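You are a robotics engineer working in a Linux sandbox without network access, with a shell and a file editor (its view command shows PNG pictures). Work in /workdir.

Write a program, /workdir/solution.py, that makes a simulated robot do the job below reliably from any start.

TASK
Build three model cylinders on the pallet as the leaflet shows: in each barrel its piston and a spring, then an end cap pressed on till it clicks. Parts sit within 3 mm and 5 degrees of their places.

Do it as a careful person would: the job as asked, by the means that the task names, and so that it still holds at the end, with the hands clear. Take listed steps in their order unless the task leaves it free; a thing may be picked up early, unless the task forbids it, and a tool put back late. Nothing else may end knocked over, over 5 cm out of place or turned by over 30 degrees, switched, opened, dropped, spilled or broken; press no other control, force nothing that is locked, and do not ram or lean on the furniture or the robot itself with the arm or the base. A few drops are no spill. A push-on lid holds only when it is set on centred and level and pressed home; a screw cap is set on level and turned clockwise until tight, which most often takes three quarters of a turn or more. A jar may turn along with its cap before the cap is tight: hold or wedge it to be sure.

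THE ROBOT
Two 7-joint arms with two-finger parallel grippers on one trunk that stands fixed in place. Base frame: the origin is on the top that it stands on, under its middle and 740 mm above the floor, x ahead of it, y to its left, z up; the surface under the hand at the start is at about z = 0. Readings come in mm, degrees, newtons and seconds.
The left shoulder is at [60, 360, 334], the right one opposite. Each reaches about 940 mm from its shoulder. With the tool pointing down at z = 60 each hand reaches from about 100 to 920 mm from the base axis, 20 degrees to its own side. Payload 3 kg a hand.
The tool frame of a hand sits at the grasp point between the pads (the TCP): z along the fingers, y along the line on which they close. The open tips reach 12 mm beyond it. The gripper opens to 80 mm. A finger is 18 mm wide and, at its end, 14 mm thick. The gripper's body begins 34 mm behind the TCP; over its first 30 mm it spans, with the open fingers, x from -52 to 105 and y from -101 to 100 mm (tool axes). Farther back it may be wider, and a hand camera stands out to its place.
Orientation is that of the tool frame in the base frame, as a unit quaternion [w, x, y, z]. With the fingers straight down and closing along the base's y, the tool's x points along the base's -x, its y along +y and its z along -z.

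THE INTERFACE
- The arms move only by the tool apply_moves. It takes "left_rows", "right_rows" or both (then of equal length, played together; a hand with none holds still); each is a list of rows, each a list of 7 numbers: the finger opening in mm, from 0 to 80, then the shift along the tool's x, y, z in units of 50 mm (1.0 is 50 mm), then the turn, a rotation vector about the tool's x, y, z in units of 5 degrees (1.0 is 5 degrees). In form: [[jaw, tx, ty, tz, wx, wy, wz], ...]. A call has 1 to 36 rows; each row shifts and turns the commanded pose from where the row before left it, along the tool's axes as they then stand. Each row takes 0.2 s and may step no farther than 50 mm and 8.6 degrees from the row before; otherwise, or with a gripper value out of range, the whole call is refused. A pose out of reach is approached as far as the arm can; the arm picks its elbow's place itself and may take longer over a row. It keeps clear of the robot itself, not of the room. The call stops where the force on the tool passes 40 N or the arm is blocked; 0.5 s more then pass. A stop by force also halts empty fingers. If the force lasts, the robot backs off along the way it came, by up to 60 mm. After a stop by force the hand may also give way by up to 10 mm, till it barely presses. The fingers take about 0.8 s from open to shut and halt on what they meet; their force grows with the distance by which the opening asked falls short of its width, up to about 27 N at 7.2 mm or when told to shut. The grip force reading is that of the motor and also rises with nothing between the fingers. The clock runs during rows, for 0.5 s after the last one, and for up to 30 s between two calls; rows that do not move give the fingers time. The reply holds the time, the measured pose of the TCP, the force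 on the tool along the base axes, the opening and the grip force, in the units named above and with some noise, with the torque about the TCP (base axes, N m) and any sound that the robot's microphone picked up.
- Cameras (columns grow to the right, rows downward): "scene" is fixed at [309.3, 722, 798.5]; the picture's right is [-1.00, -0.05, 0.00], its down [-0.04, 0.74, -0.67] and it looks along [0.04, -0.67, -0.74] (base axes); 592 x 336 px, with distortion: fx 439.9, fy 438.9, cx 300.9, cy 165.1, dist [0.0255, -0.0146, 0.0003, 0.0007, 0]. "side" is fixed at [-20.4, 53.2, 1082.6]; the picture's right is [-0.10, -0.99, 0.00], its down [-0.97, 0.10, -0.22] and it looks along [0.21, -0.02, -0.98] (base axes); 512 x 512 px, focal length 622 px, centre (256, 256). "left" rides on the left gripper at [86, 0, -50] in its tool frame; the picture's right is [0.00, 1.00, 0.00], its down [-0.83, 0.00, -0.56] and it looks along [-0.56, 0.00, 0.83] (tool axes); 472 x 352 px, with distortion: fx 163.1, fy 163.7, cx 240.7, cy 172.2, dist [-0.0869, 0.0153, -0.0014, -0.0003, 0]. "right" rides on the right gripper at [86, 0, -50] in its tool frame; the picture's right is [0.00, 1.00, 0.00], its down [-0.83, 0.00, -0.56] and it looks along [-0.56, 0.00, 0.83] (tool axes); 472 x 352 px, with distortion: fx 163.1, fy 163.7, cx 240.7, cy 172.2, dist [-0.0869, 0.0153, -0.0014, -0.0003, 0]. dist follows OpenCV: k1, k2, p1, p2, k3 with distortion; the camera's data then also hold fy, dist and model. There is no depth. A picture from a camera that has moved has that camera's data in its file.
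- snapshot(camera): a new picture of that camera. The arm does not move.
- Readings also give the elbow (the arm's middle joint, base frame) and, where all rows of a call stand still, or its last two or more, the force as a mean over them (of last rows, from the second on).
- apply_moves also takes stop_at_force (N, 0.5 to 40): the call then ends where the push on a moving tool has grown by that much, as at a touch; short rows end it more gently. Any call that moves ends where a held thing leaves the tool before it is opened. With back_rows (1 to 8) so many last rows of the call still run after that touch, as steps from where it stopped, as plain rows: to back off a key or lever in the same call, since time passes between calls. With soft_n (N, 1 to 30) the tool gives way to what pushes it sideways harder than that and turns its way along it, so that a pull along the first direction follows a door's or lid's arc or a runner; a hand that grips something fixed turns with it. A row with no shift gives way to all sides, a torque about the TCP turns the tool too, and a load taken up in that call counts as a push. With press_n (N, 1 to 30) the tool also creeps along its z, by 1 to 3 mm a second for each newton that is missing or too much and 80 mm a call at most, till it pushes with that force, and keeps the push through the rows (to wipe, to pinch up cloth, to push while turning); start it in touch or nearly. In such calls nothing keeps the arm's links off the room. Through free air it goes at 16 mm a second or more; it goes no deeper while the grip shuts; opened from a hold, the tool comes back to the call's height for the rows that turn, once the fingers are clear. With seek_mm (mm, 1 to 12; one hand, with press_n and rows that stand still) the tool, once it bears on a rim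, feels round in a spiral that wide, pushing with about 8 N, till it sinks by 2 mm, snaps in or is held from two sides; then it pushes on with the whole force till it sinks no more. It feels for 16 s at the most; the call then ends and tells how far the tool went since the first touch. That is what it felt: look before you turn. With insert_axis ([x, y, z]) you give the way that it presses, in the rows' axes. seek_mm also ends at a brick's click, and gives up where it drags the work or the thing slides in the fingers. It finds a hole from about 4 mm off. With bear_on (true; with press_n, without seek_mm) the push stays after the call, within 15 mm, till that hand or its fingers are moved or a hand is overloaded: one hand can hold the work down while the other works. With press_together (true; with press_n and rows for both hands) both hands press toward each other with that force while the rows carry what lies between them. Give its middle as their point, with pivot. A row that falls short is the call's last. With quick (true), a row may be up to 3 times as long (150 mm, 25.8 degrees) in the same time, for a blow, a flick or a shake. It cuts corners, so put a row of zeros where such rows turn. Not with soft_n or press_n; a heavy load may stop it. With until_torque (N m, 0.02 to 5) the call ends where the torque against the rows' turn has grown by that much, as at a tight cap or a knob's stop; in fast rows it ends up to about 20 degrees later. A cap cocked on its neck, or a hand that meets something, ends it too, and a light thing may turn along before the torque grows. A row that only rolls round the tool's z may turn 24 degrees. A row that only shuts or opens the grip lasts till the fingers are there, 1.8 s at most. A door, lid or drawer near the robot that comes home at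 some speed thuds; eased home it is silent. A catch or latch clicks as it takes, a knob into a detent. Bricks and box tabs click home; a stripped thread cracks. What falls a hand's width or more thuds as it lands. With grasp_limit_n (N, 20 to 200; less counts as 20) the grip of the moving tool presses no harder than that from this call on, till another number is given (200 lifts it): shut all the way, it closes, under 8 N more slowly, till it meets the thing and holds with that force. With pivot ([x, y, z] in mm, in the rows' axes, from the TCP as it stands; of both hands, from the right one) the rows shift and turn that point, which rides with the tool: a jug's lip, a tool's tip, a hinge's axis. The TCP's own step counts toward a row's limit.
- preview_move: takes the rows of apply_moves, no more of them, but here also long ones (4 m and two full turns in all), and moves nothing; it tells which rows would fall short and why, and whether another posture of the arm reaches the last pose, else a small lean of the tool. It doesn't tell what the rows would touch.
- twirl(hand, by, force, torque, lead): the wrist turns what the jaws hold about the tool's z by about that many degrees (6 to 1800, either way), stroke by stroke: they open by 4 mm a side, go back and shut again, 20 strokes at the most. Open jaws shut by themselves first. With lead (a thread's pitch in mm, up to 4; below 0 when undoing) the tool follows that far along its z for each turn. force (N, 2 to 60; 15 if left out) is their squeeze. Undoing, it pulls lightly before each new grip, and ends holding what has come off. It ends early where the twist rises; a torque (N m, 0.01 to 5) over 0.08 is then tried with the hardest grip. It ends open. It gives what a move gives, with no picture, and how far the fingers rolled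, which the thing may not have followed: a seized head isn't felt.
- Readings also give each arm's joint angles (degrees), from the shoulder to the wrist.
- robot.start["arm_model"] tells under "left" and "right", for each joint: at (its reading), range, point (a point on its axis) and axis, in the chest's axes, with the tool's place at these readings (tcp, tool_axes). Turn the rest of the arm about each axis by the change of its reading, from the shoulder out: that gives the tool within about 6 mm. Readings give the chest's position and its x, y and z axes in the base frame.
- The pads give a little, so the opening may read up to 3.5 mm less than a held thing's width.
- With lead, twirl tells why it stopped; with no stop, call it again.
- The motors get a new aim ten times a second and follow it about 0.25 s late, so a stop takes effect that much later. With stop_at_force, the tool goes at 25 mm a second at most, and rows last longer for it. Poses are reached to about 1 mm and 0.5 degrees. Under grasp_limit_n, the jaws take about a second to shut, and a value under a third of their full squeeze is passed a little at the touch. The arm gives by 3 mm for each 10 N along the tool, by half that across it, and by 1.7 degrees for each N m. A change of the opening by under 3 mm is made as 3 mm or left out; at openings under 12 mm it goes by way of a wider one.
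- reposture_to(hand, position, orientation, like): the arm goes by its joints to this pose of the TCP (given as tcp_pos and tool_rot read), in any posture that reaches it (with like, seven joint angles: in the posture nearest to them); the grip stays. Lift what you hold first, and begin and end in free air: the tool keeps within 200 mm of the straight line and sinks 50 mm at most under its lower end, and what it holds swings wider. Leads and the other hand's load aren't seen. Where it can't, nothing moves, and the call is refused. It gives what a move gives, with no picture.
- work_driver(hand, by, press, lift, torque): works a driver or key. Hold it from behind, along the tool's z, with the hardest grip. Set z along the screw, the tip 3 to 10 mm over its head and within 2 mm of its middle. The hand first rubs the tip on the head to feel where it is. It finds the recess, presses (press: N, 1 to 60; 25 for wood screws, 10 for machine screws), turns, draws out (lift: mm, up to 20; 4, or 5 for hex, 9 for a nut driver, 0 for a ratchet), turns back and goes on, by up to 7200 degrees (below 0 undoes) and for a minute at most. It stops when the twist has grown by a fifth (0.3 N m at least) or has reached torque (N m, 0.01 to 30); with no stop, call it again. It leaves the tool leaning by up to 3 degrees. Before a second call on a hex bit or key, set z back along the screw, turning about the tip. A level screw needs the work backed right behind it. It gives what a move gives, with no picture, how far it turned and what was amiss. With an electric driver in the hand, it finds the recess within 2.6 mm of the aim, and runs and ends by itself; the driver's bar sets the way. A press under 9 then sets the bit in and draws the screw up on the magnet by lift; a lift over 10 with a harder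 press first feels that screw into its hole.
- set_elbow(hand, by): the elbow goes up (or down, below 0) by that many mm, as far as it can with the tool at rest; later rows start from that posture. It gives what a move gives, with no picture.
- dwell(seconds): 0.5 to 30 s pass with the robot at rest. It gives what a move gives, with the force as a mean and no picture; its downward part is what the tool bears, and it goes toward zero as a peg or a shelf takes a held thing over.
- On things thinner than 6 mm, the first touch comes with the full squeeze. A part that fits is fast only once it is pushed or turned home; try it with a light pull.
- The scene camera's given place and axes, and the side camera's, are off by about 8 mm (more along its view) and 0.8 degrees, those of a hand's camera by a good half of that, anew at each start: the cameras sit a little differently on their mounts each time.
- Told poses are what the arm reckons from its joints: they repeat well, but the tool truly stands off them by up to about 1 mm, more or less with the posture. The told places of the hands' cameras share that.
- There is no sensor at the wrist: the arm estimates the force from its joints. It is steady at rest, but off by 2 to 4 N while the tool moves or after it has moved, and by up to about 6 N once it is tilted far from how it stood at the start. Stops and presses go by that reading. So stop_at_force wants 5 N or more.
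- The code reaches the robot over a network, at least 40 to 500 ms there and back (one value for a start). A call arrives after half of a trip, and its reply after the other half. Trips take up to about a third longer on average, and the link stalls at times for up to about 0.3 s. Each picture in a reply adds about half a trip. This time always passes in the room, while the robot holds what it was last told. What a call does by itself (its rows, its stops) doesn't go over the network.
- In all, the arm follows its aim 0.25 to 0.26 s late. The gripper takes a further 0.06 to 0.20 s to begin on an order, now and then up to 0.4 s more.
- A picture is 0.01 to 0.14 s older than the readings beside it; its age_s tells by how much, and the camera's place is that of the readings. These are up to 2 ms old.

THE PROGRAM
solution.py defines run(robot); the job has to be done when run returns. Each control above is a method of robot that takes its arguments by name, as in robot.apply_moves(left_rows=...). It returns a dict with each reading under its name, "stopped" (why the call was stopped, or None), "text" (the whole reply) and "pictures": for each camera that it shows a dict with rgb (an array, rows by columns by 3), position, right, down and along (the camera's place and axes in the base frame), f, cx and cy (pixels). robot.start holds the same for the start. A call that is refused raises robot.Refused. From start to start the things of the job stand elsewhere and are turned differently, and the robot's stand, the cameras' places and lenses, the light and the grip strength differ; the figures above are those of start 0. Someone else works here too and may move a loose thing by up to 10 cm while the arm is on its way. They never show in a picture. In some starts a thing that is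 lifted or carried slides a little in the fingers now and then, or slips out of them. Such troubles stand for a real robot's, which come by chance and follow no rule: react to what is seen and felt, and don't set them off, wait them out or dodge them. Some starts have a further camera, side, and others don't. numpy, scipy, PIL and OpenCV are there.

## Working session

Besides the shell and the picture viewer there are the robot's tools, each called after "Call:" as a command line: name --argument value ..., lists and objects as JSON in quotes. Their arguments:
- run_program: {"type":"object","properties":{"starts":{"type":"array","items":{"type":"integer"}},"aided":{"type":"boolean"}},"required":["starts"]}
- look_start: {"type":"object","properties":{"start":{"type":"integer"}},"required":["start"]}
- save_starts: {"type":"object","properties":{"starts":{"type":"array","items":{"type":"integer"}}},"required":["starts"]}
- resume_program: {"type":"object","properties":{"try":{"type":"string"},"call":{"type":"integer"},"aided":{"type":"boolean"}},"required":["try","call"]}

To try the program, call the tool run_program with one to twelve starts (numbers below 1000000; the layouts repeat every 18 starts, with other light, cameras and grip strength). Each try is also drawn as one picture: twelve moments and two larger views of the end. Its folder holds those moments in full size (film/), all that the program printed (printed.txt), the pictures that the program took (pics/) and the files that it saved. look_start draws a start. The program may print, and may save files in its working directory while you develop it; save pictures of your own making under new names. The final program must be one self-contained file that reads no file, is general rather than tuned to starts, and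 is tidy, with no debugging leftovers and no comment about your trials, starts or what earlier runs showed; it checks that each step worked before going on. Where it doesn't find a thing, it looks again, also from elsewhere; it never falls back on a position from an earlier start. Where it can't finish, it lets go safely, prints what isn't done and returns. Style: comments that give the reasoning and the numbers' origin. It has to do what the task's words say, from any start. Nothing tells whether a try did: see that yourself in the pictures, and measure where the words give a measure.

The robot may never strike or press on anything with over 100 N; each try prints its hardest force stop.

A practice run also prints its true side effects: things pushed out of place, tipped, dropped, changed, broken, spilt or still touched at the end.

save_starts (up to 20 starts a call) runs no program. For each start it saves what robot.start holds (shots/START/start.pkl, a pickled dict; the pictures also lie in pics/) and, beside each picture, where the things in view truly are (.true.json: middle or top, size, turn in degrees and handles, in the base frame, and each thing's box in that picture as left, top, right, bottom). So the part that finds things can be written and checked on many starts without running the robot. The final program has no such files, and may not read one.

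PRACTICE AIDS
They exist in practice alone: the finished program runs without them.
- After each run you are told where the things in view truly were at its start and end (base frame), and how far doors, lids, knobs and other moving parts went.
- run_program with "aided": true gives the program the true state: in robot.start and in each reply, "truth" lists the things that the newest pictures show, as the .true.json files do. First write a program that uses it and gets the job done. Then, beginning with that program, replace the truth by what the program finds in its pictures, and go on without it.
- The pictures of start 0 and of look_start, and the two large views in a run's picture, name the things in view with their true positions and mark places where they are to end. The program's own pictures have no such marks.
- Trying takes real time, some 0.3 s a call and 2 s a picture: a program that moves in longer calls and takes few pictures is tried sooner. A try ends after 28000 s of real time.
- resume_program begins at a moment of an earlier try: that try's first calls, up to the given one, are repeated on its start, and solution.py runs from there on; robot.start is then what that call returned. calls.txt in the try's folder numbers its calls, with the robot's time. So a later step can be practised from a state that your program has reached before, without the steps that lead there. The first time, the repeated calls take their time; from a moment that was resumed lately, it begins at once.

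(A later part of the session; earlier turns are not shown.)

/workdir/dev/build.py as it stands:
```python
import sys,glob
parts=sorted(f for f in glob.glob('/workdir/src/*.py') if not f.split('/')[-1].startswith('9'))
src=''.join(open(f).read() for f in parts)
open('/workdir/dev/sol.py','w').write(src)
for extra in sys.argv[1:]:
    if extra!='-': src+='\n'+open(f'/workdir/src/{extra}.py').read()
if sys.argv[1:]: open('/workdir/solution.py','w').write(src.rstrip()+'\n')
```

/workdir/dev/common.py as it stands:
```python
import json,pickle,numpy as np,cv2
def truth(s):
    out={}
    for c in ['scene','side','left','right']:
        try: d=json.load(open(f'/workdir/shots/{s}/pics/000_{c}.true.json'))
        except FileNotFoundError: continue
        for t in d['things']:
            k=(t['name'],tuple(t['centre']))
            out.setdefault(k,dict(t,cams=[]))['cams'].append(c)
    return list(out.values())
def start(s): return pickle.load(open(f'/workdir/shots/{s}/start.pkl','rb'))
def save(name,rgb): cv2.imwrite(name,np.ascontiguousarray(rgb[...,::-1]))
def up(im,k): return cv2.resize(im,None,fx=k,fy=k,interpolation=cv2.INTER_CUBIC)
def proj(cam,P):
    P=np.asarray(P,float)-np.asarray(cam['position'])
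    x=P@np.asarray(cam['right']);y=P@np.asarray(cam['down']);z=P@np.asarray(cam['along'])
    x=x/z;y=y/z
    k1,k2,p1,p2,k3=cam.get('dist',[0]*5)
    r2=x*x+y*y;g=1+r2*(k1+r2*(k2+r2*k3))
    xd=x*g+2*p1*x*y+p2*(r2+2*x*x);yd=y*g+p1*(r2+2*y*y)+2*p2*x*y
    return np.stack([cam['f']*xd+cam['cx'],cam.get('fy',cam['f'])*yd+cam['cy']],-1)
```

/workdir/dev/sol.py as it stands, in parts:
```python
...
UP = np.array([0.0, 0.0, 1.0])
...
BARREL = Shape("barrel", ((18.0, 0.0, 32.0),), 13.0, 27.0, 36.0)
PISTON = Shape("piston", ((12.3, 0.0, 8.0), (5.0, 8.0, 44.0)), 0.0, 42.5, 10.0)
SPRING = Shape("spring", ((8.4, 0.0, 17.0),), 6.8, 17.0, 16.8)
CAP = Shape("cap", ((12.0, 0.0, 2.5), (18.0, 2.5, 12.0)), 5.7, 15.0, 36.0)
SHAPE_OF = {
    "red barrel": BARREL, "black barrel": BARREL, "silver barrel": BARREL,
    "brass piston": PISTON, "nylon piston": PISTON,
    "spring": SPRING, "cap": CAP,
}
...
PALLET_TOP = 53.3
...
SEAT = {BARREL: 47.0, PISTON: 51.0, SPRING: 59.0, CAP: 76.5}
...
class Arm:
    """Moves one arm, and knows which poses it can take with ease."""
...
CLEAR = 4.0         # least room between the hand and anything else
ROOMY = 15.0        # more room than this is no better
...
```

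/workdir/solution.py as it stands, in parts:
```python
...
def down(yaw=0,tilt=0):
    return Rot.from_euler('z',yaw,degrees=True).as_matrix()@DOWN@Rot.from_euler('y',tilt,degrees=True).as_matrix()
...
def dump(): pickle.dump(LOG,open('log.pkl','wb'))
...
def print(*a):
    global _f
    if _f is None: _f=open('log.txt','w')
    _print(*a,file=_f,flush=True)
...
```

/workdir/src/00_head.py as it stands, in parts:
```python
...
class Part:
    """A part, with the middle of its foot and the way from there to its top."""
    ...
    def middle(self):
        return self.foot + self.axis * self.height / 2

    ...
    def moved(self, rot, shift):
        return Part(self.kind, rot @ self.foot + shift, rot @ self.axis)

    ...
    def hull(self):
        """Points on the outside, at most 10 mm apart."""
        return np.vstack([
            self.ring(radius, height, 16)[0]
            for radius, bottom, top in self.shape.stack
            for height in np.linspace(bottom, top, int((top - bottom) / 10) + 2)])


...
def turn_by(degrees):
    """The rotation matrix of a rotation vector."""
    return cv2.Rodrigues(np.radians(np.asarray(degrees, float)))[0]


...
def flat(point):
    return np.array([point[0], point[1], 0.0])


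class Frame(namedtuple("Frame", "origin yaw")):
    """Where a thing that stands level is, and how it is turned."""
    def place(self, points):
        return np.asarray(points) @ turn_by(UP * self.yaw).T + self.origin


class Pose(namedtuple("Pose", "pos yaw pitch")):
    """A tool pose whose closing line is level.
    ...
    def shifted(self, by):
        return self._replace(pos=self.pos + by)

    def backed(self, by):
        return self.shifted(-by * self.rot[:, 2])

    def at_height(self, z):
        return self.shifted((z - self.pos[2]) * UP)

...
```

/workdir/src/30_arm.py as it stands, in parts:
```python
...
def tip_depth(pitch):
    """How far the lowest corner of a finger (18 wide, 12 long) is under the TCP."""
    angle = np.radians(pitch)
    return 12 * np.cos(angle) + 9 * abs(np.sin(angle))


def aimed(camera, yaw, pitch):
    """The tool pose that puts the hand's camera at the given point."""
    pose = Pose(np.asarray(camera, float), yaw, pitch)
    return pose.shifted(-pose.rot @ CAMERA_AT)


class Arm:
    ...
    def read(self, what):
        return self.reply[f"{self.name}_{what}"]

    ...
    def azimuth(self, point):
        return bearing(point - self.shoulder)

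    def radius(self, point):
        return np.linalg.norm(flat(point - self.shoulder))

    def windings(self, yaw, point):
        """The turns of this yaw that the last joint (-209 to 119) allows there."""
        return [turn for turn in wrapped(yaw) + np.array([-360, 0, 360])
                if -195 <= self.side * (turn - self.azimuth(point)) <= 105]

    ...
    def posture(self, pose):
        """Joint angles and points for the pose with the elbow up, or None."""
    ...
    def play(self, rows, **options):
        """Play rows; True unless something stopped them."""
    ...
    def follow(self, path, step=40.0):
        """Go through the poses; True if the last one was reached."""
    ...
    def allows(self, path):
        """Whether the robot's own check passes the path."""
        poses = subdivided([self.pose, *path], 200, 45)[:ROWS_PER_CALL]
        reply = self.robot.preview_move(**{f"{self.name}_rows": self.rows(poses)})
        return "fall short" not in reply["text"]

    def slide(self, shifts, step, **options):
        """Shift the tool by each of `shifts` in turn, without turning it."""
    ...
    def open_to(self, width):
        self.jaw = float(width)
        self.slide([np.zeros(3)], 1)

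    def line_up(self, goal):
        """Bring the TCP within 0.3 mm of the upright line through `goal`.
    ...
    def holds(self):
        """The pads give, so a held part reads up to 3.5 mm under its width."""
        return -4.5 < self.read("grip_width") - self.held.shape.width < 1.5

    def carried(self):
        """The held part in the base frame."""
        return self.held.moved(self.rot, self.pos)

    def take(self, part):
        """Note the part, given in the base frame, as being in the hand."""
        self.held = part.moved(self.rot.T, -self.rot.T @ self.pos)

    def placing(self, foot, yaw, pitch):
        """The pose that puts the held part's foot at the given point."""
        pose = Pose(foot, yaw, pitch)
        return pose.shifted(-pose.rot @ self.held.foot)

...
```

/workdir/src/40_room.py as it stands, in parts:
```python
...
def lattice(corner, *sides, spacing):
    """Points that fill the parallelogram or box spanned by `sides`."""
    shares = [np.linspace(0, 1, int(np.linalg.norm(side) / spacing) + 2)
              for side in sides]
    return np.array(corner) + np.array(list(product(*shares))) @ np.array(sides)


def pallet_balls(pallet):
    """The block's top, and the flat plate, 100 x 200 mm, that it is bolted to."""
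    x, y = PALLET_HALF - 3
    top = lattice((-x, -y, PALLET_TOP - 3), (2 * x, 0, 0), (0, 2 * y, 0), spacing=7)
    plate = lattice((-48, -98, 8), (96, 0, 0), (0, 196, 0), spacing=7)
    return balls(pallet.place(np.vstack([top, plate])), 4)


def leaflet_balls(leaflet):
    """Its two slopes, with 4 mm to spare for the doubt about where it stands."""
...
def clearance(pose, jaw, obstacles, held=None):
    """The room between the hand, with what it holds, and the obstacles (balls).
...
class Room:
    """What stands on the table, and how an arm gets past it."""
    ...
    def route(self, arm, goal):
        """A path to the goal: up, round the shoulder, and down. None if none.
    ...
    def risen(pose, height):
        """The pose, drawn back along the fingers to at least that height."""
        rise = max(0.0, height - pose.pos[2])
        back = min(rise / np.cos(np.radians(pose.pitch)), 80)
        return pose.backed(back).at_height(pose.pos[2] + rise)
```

```bash
cd /workdir/src && cat > 20_vision.py <<'E'

class View:
    def __init__(self, picture, arm):
        self.picture, self.arm = picture, arm
        self.tool_pos, self.tool_rot = arm.pos, arm.rot

E
cat > 50_job.py <<'E'

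# --------------------------------------------------------------------------
# The job
# --------------------------------------------------------------------------

Grasp = namedtuple("Grasp", "arm pose jaw")

TOUCH = 7.0         # N; the force reading wanders by up to 4 N
SPARE = 7.0         # room between each open pad and the part
PITCHES = (0, 15, -15, 30, -28, 42, 48, 53)


class Trouble(Exception):
    """Something that trying again won't mend."""


class Job:

    def __init__(self, robot):
        self.robot = robot
        self.arms = [Arm(robot, "left"), Arm(robot, "right")]
        self.room = Room(self.arms)

    # ---- getting about

    def ready_pose(self, arm):
        """High over the arm's own side, well above the leaflet."""
        return Pose(flat(arm.shoulder) + [380, 0, 370], 0.0, 0.0)

    def park(self, arm):
        """Stand the arm up over its own foot, out of the other's way."""
        if not arm.parked:
            high = Pose(flat(arm.shoulder) + [230, 50 * arm.side, 720], 12.0 * arm.side, -30.0)
            arm.parked = arm.follow([self.room.risen(arm.pose, 150),
                                     self.room.risen(arm.pose, 370),
                                     self.ready_pose(arm), high], step=48)

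    def use(self, arm):
        for other in self.arms:
            if other is not arm:
                self.park(other)
        if arm.parked:
            arm.follow([self.ready_pose(arm)], step=48)

    def travel(self, arm, goal):
        self.use(arm)
        path = self.room.route(arm, goal)
        return path is not None and arm.follow(path)

    # ---- the first look

    def sweep(self, arm):
        """Six pictures of the arm's half of the table, from over the leaflet's height."""
        self.use(arm)
        views = []
        for x, y, yaw in ((385, 420, 0), (290, 440, 15), (260, 230, -30),
                          (385, 220, 0), (385, 20, -10), (220, 50, -25)):
            pose = aimed((x, y * arm.side, 300), yaw * arm.side, 15)
            arm.follow([self.room.risen(arm.pose, pose.pos[2]), pose])
            views.append(arm.look())
        return views

    def calibrate(self, arm, pallet):
        """Picture the pallet from several sides to learn how the camera sits."""
        top = pallet.origin + PALLET_TOP * UP
        views = []
        for yaw, pitch, back, height in ((0, 0, 60, 150), (-60, 0, 50, 130),
                                         (-35, 28, 15, 160), (0, 30, 10, 170),
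                                         (60, 0, 50, 130), (35, -10, 60, 130),
                                         (0, 0, 40, 110)):
            yaw = yaw * arm.side + arm.azimuth(top) * 0.7
            camera = top + turn_by(UP * yaw) @ [-back, 0, height]
            if self.travel(arm, aimed(camera, yaw, pitch)):
                views.append(arm.look())
        arm.lens_fix, arm.pallet = fit_camera(views, pallet)

    def survey(self):
        for arm in self.arms:
            arm.follow([arm.pose.at_height(max(370, arm.pos[2]))])
        views = [view for arm in self.arms for view in self.sweep(arm)]
        pallet, leaflet = find_pallet(views), find_leaflet(views)
        self.room.fixtures = np.vstack([pallet_balls(pallet), leaflet_balls(leaflet)])
        self.room.loose = find_parts(views, self.room)
        for arm in reversed(self.arms):
            self.calibrate(arm, pallet)
        self.room.loose = find_parts(views, self.room)

    # ---- choosing how to take and to put

    def grasp_pose(self, part, yaw, pitch):
        """The fingertips end as high over the foot as they do at pitch 0.

        A pitched finger's lowest corner lies ahead of the TCP, so the TCP
        keeps back to bring that corner to the part's middle.
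        """
        ahead = 11 * np.sin(np.radians(pitch)) ** 2 * np.sign(pitch)
        height = part.shape.grip - 12 + tip_depth(pitch)
        return Pose(part.foot + turn_by(UP * yaw) @ [ahead, 0, height], yaw, pitch)

    def options(self, arm, poses, jaw, obstacles, held=None):
        """(cost, pose) for those poses that the hand fits into, cheapest first."""
        rated = []
        for pose, cost in poses:
            room = min(clearance(pose.backed(by), jaw, obstacles, held) for by in (0, 25, 70))
            if room >= CLEAR:
                twist = abs(pose.yaw - arm.azimuth(pose.pos) * 0.7)
                rated.append((cost + (ROOMY - room) / 8 + twist / 150, pose))
        rated.sort(key=lambda entry: entry[0])
        found = []
        for cost, pose in rated:
            strain = max(self.room.strain(arm, pose.backed(by)) for by in (0, 70))
            if strain < 1:
                found.append((cost + strain, pose))
            if len(found) == 6:
                break
        return sorted(found, key=lambda entry: entry[0])

    def grasps(self, part, arms, pitches):
        """(cost, Grasp) for the ways to take the part, cheapest first."""
        obstacles, jaw = self.room.obstacles(but=[part]), part.shape.width + 2 * SPARE
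        found = []
        for arm in arms:
            if arm.radius(part.foot) > 850:
                continue
            for pitch in pitches:
                poses = [(self.grasp_pose(part, yaw, pitch), abs(pitch) / 40)
                         for turn in range(0, 360, 10)
                         for yaw in arm.windings(turn, part.foot)]
                found += [(cost + arm.radius(part.foot) / 600, Grasp(arm, pose, jaw))
                          for cost, pose in self.options(arm, poses, jaw, obstacles)]
        return sorted(found, key=lambda entry: entry[0])

    def confirmed(self, grasps):
        """The first of the grasps that the robot's own check passes."""
        for _, grasp in grasps[:12]:
            self.use(grasp.arm)
            grasp.arm.jaw = grasp.jaw
            path = self.room.route(grasp.arm, grasp.pose.backed(70))
            if path is not None and grasp.arm.allows(path + [grasp.pose]):
                return grasp
        return None

    def seat(self, arm, site, shape):
        """Where the foot of this shape belongs at the site."""
        return arm.pallet.place([*site.offset, SEAT[shape]])

    def insertions(self, arm, site, shape):
        """(cost, pose) for putting a part of this shape in, fingers straight down."""
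        foot = self.seat(arm, site, shape)
        # A spring is let go above its seat, when the tips are at the rim.
        pos = flat(foot) + UP * max(foot[2] + shape.grip, 92 if shape is not BARREL else 0)
        poses = [(Pose(pos, yaw, 0.0), 0) for turn in range(0, 360, 15)
                 for yaw in arm.windings(turn + arm.pallet.yaw, pos)]
        return self.options(arm, poses, shape.width + 10, self.room.obstacles(but=site.parts))

    def overhead(self, arm, point, pose, heights):
        """Bring the camera straight above the point, turned as at `pose`.

        From there a wrong idea of heights doesn't shift what is measured.
        """
        for height in heights:
            above = aimed(flat(point), pose.yaw, pose.pitch).at_height(height)
            path = self.room.route(arm, above)
            if path is not None and self.room.strain(arm, above) < 1 and arm.allows(path):
                return arm.follow(path)
        return self.travel(arm, pose.backed(90))

    # ---- taking

    def track(self, part, views):
        """Update the part from the views; how far it was off, or None if gone."""
        seen = sight_part(views, part)
        if seen is None:
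            self.room.loose.remove(part)
            return None
        shift = seen.foot - part.foot
        part.foot, part.axis = seen.foot, seen.axis
        return shift

    def pick(self, part, grasp):
        """Take the part; False if it wasn't where or as it was thought to be."""
        arm, pose, arm.jaw = grasp
        views = []
        # The tips stop 8 mm over the part for a last look before they go round it.
        over = (part.hull()[:, 2].max() + 8 - pose.pos[2] + tip_depth(pose.pitch))
        over /= np.cos(np.radians(pose.pitch))
        for stage in ("above", "near", "round"):
            if stage == "above":
                arrived = self.overhead(arm, part.foot, pose, (75, 110, 150, 190))
            elif stage == "near":
                arrived = (self.travel(arm, pose.backed(70))
                           and arm.follow([pose.backed(over)], step=20))
            else:
                arrived = arm.slide([pose.pos - arm.pos], 3, stop_at_force=TOUCH)
            views.append(arm.look())
            shift = self.track(part, views)
            if shift is None or np.linalg.norm(shift) > (4 if stage == "above" else 2.5) or not arrived:
                return False
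            pose = pose.shifted(flat(shift))
        arm.take(part)
        arm.open_to(0)
        if not arm.holds():
            arm.held = None
            arm.open_to(grasp.jaw)
            return False
        self.room.loose.remove(part)
        arm.held = sight_held(arm.look(), arm.held)
        return True

    def dropped(self, arm):
        """True if the part has left the hand; it will have to be searched for."""
        if arm.holds():
            return False
        self.last_lost = arm.carried().foot
        arm.held = None
        self.robot.dwell(seconds=2)
        return True

    # ---- putting

    def release(self, arm):
        part = arm.carried()
        arm.open_to(part.shape.width + 10)
        arm.held = None
        arm.follow([arm.pose.backed(60)], step=20)
        return part

    def put_down(self, arm, site):
        """Stand the held part on a free spot from where it can be built in."""
        held, start = arm.held, arm.pose
        obstacles = self.room.obstacles()
        spots = lattice((140, -420, 0), (320, 0, 0), (0, 840, 0), spacing=20)
        spots = spots[np.linalg.norm(spots - flat(start.pos), axis=1).argsort()]
        builders = [other for other in self.arms if self.insertions(other, site, held.shape)]
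        pitch = np.degrees(np.arctan2(held.axis[0], -held.axis[2]))
        for spot in spots:
            gaps = np.linalg.norm(obstacles[:, :2] - spot[:2], axis=1) - obstacles[:, 3]
            if gaps.min() < 60 or not any(370 < b.radius(spot) < 700 for b in builders):
                continue
            poses = [(arm.placing(spot, yaw, pitch), 0) for turn in range(0, 360, 20)
                     for yaw in arm.windings(turn, spot)]
            puts = self.options(arm, poses, held.shape.width + 10, obstacles, held)
            if not puts or not self.grasps(Part(held.kind, spot), builders, (0,)):
                continue
            pose = puts[0][1]
            path = self.room.route(arm, pose.shifted(40 * UP))
            if path is None or not arm.allows(path + [pose]):
                continue
            arm.follow(path + [pose.shifted(14 * UP)])
            if not self.dropped(arm):
                arm.slide([-16 * UP], 2, stop_at_force=TOUCH)
                self.release(arm)
                self.room.loose.append(Part(held.kind, spot))
            return
        raise Trouble(f"no free spot for the {held.kind}")

    def insert(self, arm, site):
        """Put the held part in at the site; True if it is seen to sit there."""
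        shape = arm.held.shape
        pose = self.insertions(arm, site, shape)[0][1]
        seat = self.seat(arm, site, shape)
        for _ in range(4):
            self.overhead(arm, seat, pose, (150, 190))
            if self.dropped(arm):
                return False
            view = arm.look()
            seat = flat(sight_site(view, site, seat)) + SEAT[shape] * UP
            arm.held = sight_held(view, arm.held)
            # The foot waits 8 mm over the highest thing that it could meet.
            entry = max([PALLET_TOP] + [part.hull()[:, 2].max() for part in site.parts])
            hover = arm.placing(flat(seat) + (entry + 8) * UP, pose.yaw, 0.0)
            arm.follow([hover.at_height(max(arm.pos[2], hover.pos[2])), hover], step=25)
            if self.dropped(arm):
                return False
            arm.held = sight_held(arm.look(), arm.held)
            hover = arm.placing(flat(seat) + (entry + 6) * UP, pose.yaw, 0.0)
            arm.line_up(hover.pos)
            if self.dropped(arm):
                return False
            if self.lower(arm, seat):
                break
            arm.slide([(hover.pos[2] + 10 - arm.pos[2]) * UP], 10)
            if self.dropped(arm):
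                return False
        else:
            self.put_down(arm, site)
            return False
        part = Part(self.release(arm).kind, seat)
        site.parts.append(part)
        self.overhead(arm, seat, pose, (110, 150))
        return sight_seated(arm.look(), site)

    def lower(self, arm, seat):
        """Lower the held part to its seat; False if it stops short."""
        shape = arm.held.shape
        # The fingertips must stay over the barrel's rim.
        floor = seat[2] - 2
        if shape in (PISTON, SPRING):
            rim = SEAT[BARREL] + 32
            floor = max(floor, arm.carried().foot[2] - (arm.pos[2] - 12 - rim - 1))
        drop = arm.carried().foot[2] - floor
        arm.slide([-drop * UP], 2, stop_at_force=TOUCH)
        short = arm.carried().foot[2] - max(floor, seat[2])
        note("lower", shape.name, "short", short, arm.reply["stopped"])
        if shape is not CAP:
            return short < 3
        if short > 8:
            return False
        arm.play([[arm.jaw, 0, 0, 0, 0, 0, 0]] * 8, press_n=25)
        note("press", arm.carried().foot, arm.read("force"), "snap" in arm.reply["text"])
        return "snap" in arm.reply["text"]

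    # ---- one step, and all of them

    def search(self):
        views = [view for arm in self.arms for view in self.sweep(arm)]
        self.room.loose = find_parts(views, self.room)

    def install(self, site, kind):
        for _ in range(10):
            parts = [part for part in self.room.loose if part.kind == kind and part.standing]
            if not parts:
                self.search()
                parts = [part for part in self.room.loose if part.kind == kind and part.standing]
                if not parts:
                    return False
            builders = [arm for arm in self.arms if self.insertions(arm, site, SHAPE_OF[kind])]
            for arms, pitches in ((builders, (0,)), (self.arms, PITCHES)):
                offers = [(self.grasps(part, arms, pitches), part) for part in parts]
                offers = sorted((offer for offer in offers if offer[0]),
                                key=lambda offer: offer[0][0][0])
                grasp = None
                for grasps, part in offers:
                    grasp = self.confirmed(grasps)
                    if grasp:
                        break
                if grasp:
                    break
            else:
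                return False
            note("grasp", kind, part.foot, grasp.arm.name, grasp.pose.yaw, grasp.pose.pitch, len(pitches))
            if not self.pick(part, grasp):
                continue
            if grasp.pose.pitch != 0 or grasp.arm not in builders:
                self.put_down(grasp.arm, site)
            elif self.insert(grasp.arm, site):
                return True
        return False

    def build(self):
        self.survey()
        for layer in range(4):
            for site in self.room.sites:
                if len(site.parts) == layer and not self.install(site, site.kinds[layer]):
                    print("Could not put in the", site.kinds[layer])

    def finish(self):
        for arm in self.arms:
            self.park(arm)


def run(robot):
    job = Job(robot)
    job.build()
    job.finish()
E
cat > 90_log.py <<'E'
# ---- practice only: logging
import pickle, sys, time, traceback
np.set_printoptions(suppress=True, precision=1, linewidth=200)
LOG = []; _F = []; ARMS = []; NCALL = [0]; TRUTH = {}
def note(*a):
    if not _F: _F.append(open('log.txt', 'w'))
    print(f'[{NCALL[0]}]', *[round(x, 2) if isinstance(x, float) else x for x in a], file=_F[0], flush=True)
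class Spy:
    def __init__(s, robot): s._r = robot; s.start = robot.start; s.Refused = robot.Refused; s.truth = robot.start.get('truth')
    def __getattr__(s, name):
        f = getattr(s._r, name)
        def call(**kw):
            r = f(**kw); NCALL[0] += 1
            if name == 'snapshot': s.truth = r.get('truth')
            if name == 'preview_move':
                if 'fall short' in r['text']: note('  preview', r['text'][:150])
            elif name != 'snapshot':
                h = 'left' if 'left_rows' in kw else 'right'
                heard = [l for l in r['text'].split('\n') if l.startswith('heard')]
                note('  ', name[:5], h[0], len(kw.get(h + '_rows', [])), r[h + '_tcp_pos'], 'F', r[h + '_force'], 'w', r[h + '_grip_width'], 'q', [int(q) for q in r[h + '_joint angles']], 't', r['time'], (r['stopped'] or '')[:110], heard or '')
                if heard and 'snap' not in heard[0] or r['stopped'] and 'as much as was asked' not in r['stopped']: note('EVENT', r['stopped'], heard)
            return r
        return call
_look = Arm.look
def look(arm):
    v = _look(arm); v.truth = arm.robot.truth
    f = sys._getframe(1)
    tag = f.f_code.co_name + ':' + str(f.f_locals.get('stage', '')) + str(f.f_lineno)
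    pic = dict(v.picture); pic['rgb'] = cv2.imencode('.png', np.ascontiguousarray(pic['rgb'][..., ::-1]))[1]
    held = arm.held and (arm.held.kind, arm.held.foot, arm.held.axis)
    part = f.f_locals.get('part'); site = f.f_locals.get('site')
    LOG.append(dict(tag=tag, call=NCALL[0], arm=arm.name, pic=pic, pos=arm.pos, rot=arm.rot, width=arm.read('grip_width'), truth=v.truth, held=held, fix=arm.lens_fix.copy(),
                    part=part and (part.kind, part.foot.copy(), part.axis.copy()), site=site and (site.offset, [(p.kind, p.foot.copy()) for p in site.parts])))
    v.index = len(LOG) - 1
    note('   look', v.index, tag)
    return v
Arm.look = look
_run = run
def run(robot):
    t = time.time()
    try: _run(Spy(robot))
    except Exception:
        note(traceback.format_exc()); print(traceback.format_exc()[-600:])
    finally:
        pickle.dump(LOG, open('log.pkl', 'wb')); note('real', time.time() - t, 'cpu', time.process_time())
E
cat > 91_aided.py <<'E'
# ---- practice only: truth in place of vision
NAMES = {'red cylinder barrel': 'red barrel', 'black cylinder barrel': 'black barrel', 'silver cylinder barrel': 'silver barrel', 'brass rod piston': 'brass piston', 'nylon rod piston': 'nylon piston', 'return spring': 'spring', 'cylinder end cap': 'cap'}
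def true_parts(truth):
    out = []
    for t in truth:
        if t['name'] in NAMES:
            p = Part(NAMES[t['name']], np.zeros(3)); a = np.radians(t['tilt']); p.axis = np.array([np.sin(a), 0, np.cos(a)])
            p.foot = np.array(t['centre']) - UP * p.height / 2; p.t = t; out.append(p)
    return out
def thing(views, name): return [t for v in views for t in v.truth if name in t['name']][0]
def find_pallet(views): t = thing(views, 'pallet'); return Frame(flat(t['centre']), t['yaw'] + 90.)
def find_leaflet(views):
    t = thing(views, 'leaflet'); f = Frame(flat(t['centre']), t['yaw'] + 90.); return Frame(f.place([-96.5, 0, 0]), f.yaw)
def fit_camera(views, pallet): return np.zeros(6), pallet
def find_parts(views, room):
    out = []
    for v in reversed(views):
        for p in true_parts(v.truth):
            if p.foot[2] < 30 and not any(np.linalg.norm(p.foot - q.foot) < 5 for q in out):
                p.foot[2] = 0; out.append(p)
    note('parts', [(p.kind, p.foot[:2].tolist(), p.t['tilt']) for p in out])
    return out
def nearest(view, part): return min((p for p in true_parts(view.truth) if p.kind == part.kind), key=lambda p: np.linalg.norm(p.foot - part.foot), default=None)
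def sight_part(views, part):
    p = nearest(views[-1], part)
    if p is None or np.linalg.norm(p.foot - part.foot) > 3: note('EVENT moved', part.kind, part.foot, p and p.t['centre'], 'tcp', views[-1].tool_pos)
    if p is None or np.linalg.norm(p.foot - part.foot) > 110 or not p.standing: return None
    p.foot[2] = 0
    return p
def sight_held(view, held):
    p = nearest(view, held.moved(view.tool_rot, view.tool_pos))
    if p is None: note('EVENT held unseen'); return held
    tilt = p.t['tilt']; p.axis = UP
    p = p.moved(view.tool_rot.T, -view.tool_rot.T @ view.tool_pos)
    d = p.foot - held.foot
    if np.linalg.norm(d) > 1.6 or tilt > 1: note('EVENT slid', held.kind, d, 'tilt', tilt, p.t['foot_top_z']); held = p
    return held
def sight_site(view, site, seat):
    if not site.parts: return seat
    p = nearest(view, [q for q in site.parts if q.shape is not SPRING][-1])
    return p.foot
def sight_seated(view, site):
    p = nearest(view, site.parts[-1]); note('SEATED', p and (p.kind, p.foot - site.parts[-1].foot, p.t['tilt']))
    return True
E
cd /workdir && python3 dev/build.py 90_log 91_aided && cat > dev/plan_test.py <<'E'
import sys,time;sys.path.insert(0,'/workdir');sys.path.insert(0,'/workdir/dev')
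from common import truth,start
import solution as S
from solution import *
S.note=lambda *a:None
PAL={0:(290,30),1:(290,30),2:(290,30),6:(240,80),7:(290,30),13:(290,30),16:(290,-20)}
for s in map(int,sys.argv[1:]):
    class R: start=start(s)
    class V: truth=truth(s)
    j=Job(R)
    try: pal=find_pallet([V])
    except IndexError:
        if s not in (0,6): print(s,'no pallet');continue
        pal=Frame(np.array([*PAL[s],0.]),0.)
    j.room.fixtures=np.vstack([pallet_balls(pal),leaflet_balls(find_leaflet([V]))]);j.room.loose=find_parts([V],j.room)
    for a in j.arms: a.pallet=pal
    t=time.time();out=[]
    for layer in range(4):
        for site in j.room.sites:
            kind=site.kinds[layer];B=[a for a in j.arms if j.insertions(a,site,SHAPE_OF[kind])]
            for arms,pit in((B,(0,)),(j.arms,PITCHES)):
                o=[(j.grasps(p,arms,pit),p) for p in j.room.loose if p.kind==kind];o=sorted([x for x in o if x[0]],key=lambda x:x[0][0][0])
                if o: break
            if not o: out.append('NONE '+kind);continue
            g=o[0][0][0][1];p=o[0][1];j.room.loose.remove(p);site.parts.append(Part(kind,j.seat(j.arms[0],site,p.shape)))
            out.append(f"{''.join(b.name[0] for b in B)}:{g.arm.name[0]}{g.pose.yaw:.0f}"+(f'/{g.pose.pitch}RELAY{p.foot[:2]}' if len(pit)>1 else ''))
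    print(s,' '.join(out),round(time.time()-t,1))
E
python3 dev/plan_test.py $(seq 0 17)
```

```text
0 lr:r40 lr:l-50 lr:l-200 lr:l-60 lr:l-50 lr:r220 lr:r10 lr:r50 lr:l-10 lr:l-10 lr:r10 lr:r50 5.4
1 no pallet
2 no pallet
3 lr:r60 lr:r0 lr:l-60 lr:l-30 lr:r40/53RELAY[94. 50.] lr:l-50 lr:r10 lr:r50 lr:r50 lr:l-20 lr:l-10 lr:l-50 8.9
4 lr:r70 lr:l-40 lr:r10 lr:l-10 lr:l-100 lr:l-50 lr:r60 lr:r160 lr:r-30 lr:l-140 lr:l20/42RELAY[249. 478.] NONE cap 8.9
5 lr:r80 lr:r30 lr:l-80 lr:l-50 lr:r0 lr:r50/53RELAY[77. 58.] lr:r50 lr:l-80 lr:l-80 lr:r20 lr:l0 lr:r140 7.8
6 r:r120 lr:l-100 lr:l-30 r:r40 lr:l-40 lr:l-40 r:r50 lr:l-50 lr:l-10/15RELAY[362.  92.] r:r70 lr:l-40 lr:l-10/15RELAY[352. 156.] 7.8
7 no pallet
8 lr:r50 lr:l-80 lr:l-50 lr:r60 lr:r10 lr:l-50 lr:l0 lr:l-50 lr:r50 lr:l-50 lr:r10 lr:l10/30RELAY[307. 428.] 17.5
9 r:r30 lr:r60 lr:l-50 r:r50 lr:r60/-15RELAY[ 492. -140.] lr:l-50 r:r0 lr:l10 lr:l-120/15RELAY[188.  49.] r:r50 lr:l-50 lr:l10/30RELAY[323. 453.] 9.5
10 no pallet
11 r:r50 lr:l-70 lr:r10 r:r30 lr:r50 lr:r140 r:l0/0RELAY[470. 351.] lr:l-70 lr:l10 r:r70 lr:l0/15RELAY[355. 396.] lr:l20/15RELAY[309. 519.] 19.8
12 no pallet
13 no pallet
14 r:r200 lr:l-100 lr:l-30 r:r20 lr:l-40 lr:l-30 r:r20 lr:r60 lr:r140 r:r50 lr:r50 lr:l-160 4.7
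15 no pallet
16 lr:r40 lr:r-10 lr:l-50 lr:l10 lr:r30/-15RELAY[415. -82.] lr:r-30 lr:l-20 lr:r40 lr:r0 lr:l-50 lr:r90 lr:r50 6.3
17 no pallet
```

```bash
cd /workdir && cat > /tmp/a.py <<'E'
import sys;sys.argv=['x','4'];exec(open('/workdir/dev/plan_test.py').read())
p=[p for p in j.room.loose if p.kind=='cap'][0];print(p.foot)
O=j.room.obstacles(but=[p])
for pitch in (0,15,22,30,42,-15,-28):
    print(pitch,[(yaw,round(min(clearance(j.grasp_pose(p,yaw,pitch).backed(b),50,O) for b in(0,25,70)))) for yaw in range(-180,180,10) if min(clearance(j.grasp_pose(p,yaw,pitch).backed(b),50,O) for b in(0,25,70))>1])
for a in j.arms:
  for pitch in(15,30): 
    po=j.grasp_pose(p,0,pitch);print(a.name,j.room.strain(a,po),a.posture(po))
E
python3 /tmp/a.py
```

```text
4 lr:r70 lr:l-40 lr:r10 lr:l-10 lr:l-100 lr:l-50 lr:r60 lr:r160 lr:r-30 lr:l-140 lr:l20/42RELAY[249. 478.] NONE cap 9.5
[412. -34.   0.]
0 []
15 [(-180, 2), (20, 3), (150, 2)]
22 [(-20, 5), (-10, 7), (0, 8), (10, 7), (20, 4)]
30 []
42 []
-15 []
-28 []
left 0.0 (array([ 46.4,  34. ,   0. , 121. ,  18.3,  36.9,  30.5]), array([[ 60. , 359.9, 334. ],
       [ 60. , 359.9, 334. ],
       [182.1, 232. , 595.9],
       [229.2, 182.4, 549.8],
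       [392.9,  10.9, 236.7],
       [392.9,  10.9, 236.7],
       [438.4, -34.1, 113.7]]))
left 0.0 (array([ 42.6,  39.1,   0. , 110.6,  24.2,  55.8,  24.4]), array([[ 60. , 359.9, 334. ],
       [ 60. , 359.9, 334. ],
       [206.7, 225. , 579.3],
       [253.8, 181.6, 527.3],
       [448.8,   2.4, 237.2],
       [448.8,   2.4, 237.2],
       [464.7, -34. , 104.5]]))
right 0.0 (array([ 41.3,  29.4,   0. , 130.2,  18.4,  33. ,  24.8]), array([[  60. , -360.1,  334. ],
       [  60. , -360.1,  334. ],
       [ 176.5, -257.6,  609.4],
       [ 230.4, -210.2,  568.8],
       [ 388.9,  -70.9,  237.5],
       [ 388.9,  -70.9,  237.5],
       [ 438.3,  -33.7,  113.6]]))
right 0.0 (array([ 37.5,  34.2,   0. , 120.1,  22.6,  52.5,  19.4]), array([[  60. , -360.1,  334. ],
       [  60. , -360.1,  334. ],
       [ 200.8, -252. ,  595.5],
       [ 254.9, -210.4,  549.1],
       [ 446. ,  -63.8,  238.9],
       [ 446. ,  -63.8,  238.9],
       [ 464.4,  -34.4,  104.7]]))
```

```bash
cd /workdir && python3 - <<'E'
import re
f='src/50_job.py';s=open(f).read()
s=s.replace("PITCHES = (0, 15, -15, 30, -28, 42, 48, 53)","PITCHES = (0, 8, -8, 15, -15, 22, -22, 29, -29, 36, 42, 48, 53)")
s=s.replace("""        for arm in arms:
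            if arm.radius(part.foot) > 850:
                continue
            for pitch in pitches:
                poses""","""        for arm, pitch in product(arms, pitches):
            offered = sum(grasp.arm is arm for _, grasp in found)
            if arm.radius(part.foot) < 850 and offered < 12:
                poses""")
open(f,'w').write(s)
E
python3 dev/build.py 90_log 91_aided && python3 dev/plan_test.py 4
```

```text
4 lr:r70 lr:l-40 lr:r10 lr:l-10 lr:l-100 lr:l-50 lr:r60 lr:r160 lr:r-30 lr:l-140 lr:l20/29RELAY[249. 478.] lr:r0/22RELAY[412. -34.] 10.6
```

Call:
run_program --starts '[4,2]' --aided true

```text
start 4: the program ran to its end; ended at 288 s after 226 calls; force stops 0; side effects: cyl spring is still touched; picture: runs/011_start4/film.png
truly, at the start (base frame, mm): red cylinder barrel middle [268.0, 186.0, 16.0], turned -2.0 degrees; brass rod piston middle [414.0, 223.0, 22.0], turned -113.0 degrees; return spring middle [211.0, 151.0, 9.0], turned -17.0 degrees; black cylinder barrel middle [365.0, -239.0, 16.0], turned 98.0 degrees; nylon rod piston middle [198.0, -257.0, 22.0], turned -67.0 degrees; return spring middle [208.0, 318.0, 9.0], turned -68.0 degrees; silver cylinder barrel middle [436.0, -274.0, 16.0], turned 70.0 degrees; brass rod piston middle [313.0, -190.0, 22.0], turned 6.0 degrees; return spring middle [369.0, -146.0, 9.0], turned 89.0 degrees; cylinder end cap middle [404.0, 111.0, 6.0], turned 25.0 degrees; cylinder end cap middle [249.0, 478.0, 6.0], turned -117.0 degrees; cylinder end cap middle [412.0, -34.0, 6.0], turned -112.0 degrees; leaflet middle [573.0, 51.0, 133.0], turned -92.0 degrees; build pallet middle [290.0, 30.0, 30.0], turned -90.0 degrees
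truly, at the end (base frame, mm): red cylinder barrel middle [261.0, 83.0, 63.0], turned -27.0 degrees; brass rod piston middle [261.0, 83.0, 73.0], turned -148.0 degrees; return spring middle [211.0, 151.0, 9.0], turned -17.0 degrees; black cylinder barrel middle [262.0, -24.0, 63.0], turned 93.0 degrees; nylon rod piston middle [262.0, -24.0, 73.0], turned -11.0 degrees; return spring middle [208.0, 318.0, 9.0], turned -68.0 degrees; silver cylinder barrel middle [320.0, -24.0, 63.0], turned 89.0 degrees; brass rod piston middle [320.0, -24.0, 73.0], turned 11.0 degrees; return spring middle [263.0, 83.0, 112.0], turned 74.0 degrees; cylinder end cap middle [404.0, 111.0, 6.0], turned 25.0 degrees; cylinder end cap middle [249.0, 478.0, 6.0], turned -117.0 degrees; cylinder end cap middle [412.0, -34.0, 6.0], turned -112.0 degrees; build pallet middle [290.0, 30.0, 30.0], turned -90.0 degrees; leaflet middle [573.0, 51.0, 133.0], turned -92.0 degrees
~~~~^^^^^^^^^^^^^^^^^^^^^^^^^
  File "solution.py", line 894, in install
    elif self.insert(grasp.arm, site):
         ~~~~~~~~~~~^^^^^^^^^^^^^^^^^
  File "solution.py", line 823, in insert
    arm.held = sight_held(arm.look(), arm.held)
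               ~~~~~~~~~~^^^^^^^^^^^^^^^^^^^^^^
  File "solution.py", line 996, in sight_held
    if np.linalg.norm(d) > 1.6 or tilt > 1: note('EVENT slid', held.kind, d, 'tilt', tilt, p.t['foot_top_z']); held = p
                                                                                           ^^^
AttributeError: 'Part' object has no attribute 't'

start 2: the program ran to its end; ended at 225 s after 149 calls; force stops 0; side effects: cyl piston is still touched; picture: runs/011_start2/film.png
truly, at the start (base frame, mm): red cylinder barrel middle [423.0, 101.0, 16.0], turned 68.0 degrees; brass rod piston middle [365.0, 263.0, 22.0], turned 39.0 degrees; return spring middle [286.0, 177.0, 9.0], turned 81.0 degrees; black cylinder barrel middle [321.0, -223.0, 16.0], turned -10.0 degrees; nylon rod piston middle [143.0, -246.0, 22.0], turned -101.0 degrees; return spring middle [234.0, 295.0, 9.0], turned -6.0 degrees; silver cylinder barrel middle [254.0, -251.0, 16.0], turned 66.0 degrees; brass rod piston middle [381.0, -122.0, 22.0], turned -153.0 degrees; return spring middle [468.0, -186.0, 9.0], turned -54.0 degrees; cylinder end cap middle [140.0, 196.0, 6.0], turned 149.0 degrees; cylinder end cap middle [174.0, 377.0, 6.0], turned 77.0 degrees; cylinder end cap middle [271.0, -126.0, 6.0], turned -140.0 degrees; leaflet middle [602.0, 85.0, 133.0], turned -102.0 degrees
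truly, at the end (base frame, mm): red cylinder barrel middle [261.0, 83.0, 63.0], turned 43.0 degrees; brass rod piston middle [365.0, 263.0, 22.0], turned 39.0 degrees; return spring middle [286.0, 177.0, 9.0], turned 81.0 degrees; black cylinder barrel middle [261.0, -23.0, 63.0], turned -35.0 degrees; nylon rod piston middle [143.0, -246.0, 22.0], turned -101.0 degrees; return spring middle [234.0, 295.0, 9.0], turned -6.0 degrees; silver cylinder barrel middle [319.0, -23.0, 63.0], turned 71.0 degrees; brass rod piston middle [261.0, 81.0, 110.0], turned -108.0 degrees; return spring middle [468.0, -186.0, 9.0], turned -54.0 degrees; cylinder end cap middle [140.0, 196.0, 6.0], turned 149.0 degrees; cylinder end cap middle [174.0, 377.0, 6.0], turned 77.0 degrees; cylinder end cap middle [271.0, -126.0, 6.0], turned -140.0 degrees; build pallet middle [290.0, 30.0, 30.0], turned -90.0 degrees; leaflet middle [602.0, 85.0, 133.0], turned -102.0 degrees
~~~~^^^^^^^^^^^^^^^^^^^^^^^^^
  File "solution.py", line 894, in install
    elif self.insert(grasp.arm, site):
         ~~~~~~~~~~~^^^^^^^^^^^^^^^^^
  File "solution.py", line 823, in insert
    arm.held = sight_held(arm.look(), arm.held)
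               ~~~~~~~~~~^^^^^^^^^^^^^^^^^^^^^^
  File "solution.py", line 996, in sight_held
    if np.linalg.norm(d) > 1.6 or tilt > 1: note('EVENT slid', held.kind, d, 'tilt', tilt, p.t['foot_top_z']); held = p
                                                                                           ^^^
AttributeError: 'Part' object has no attribute 't'
```

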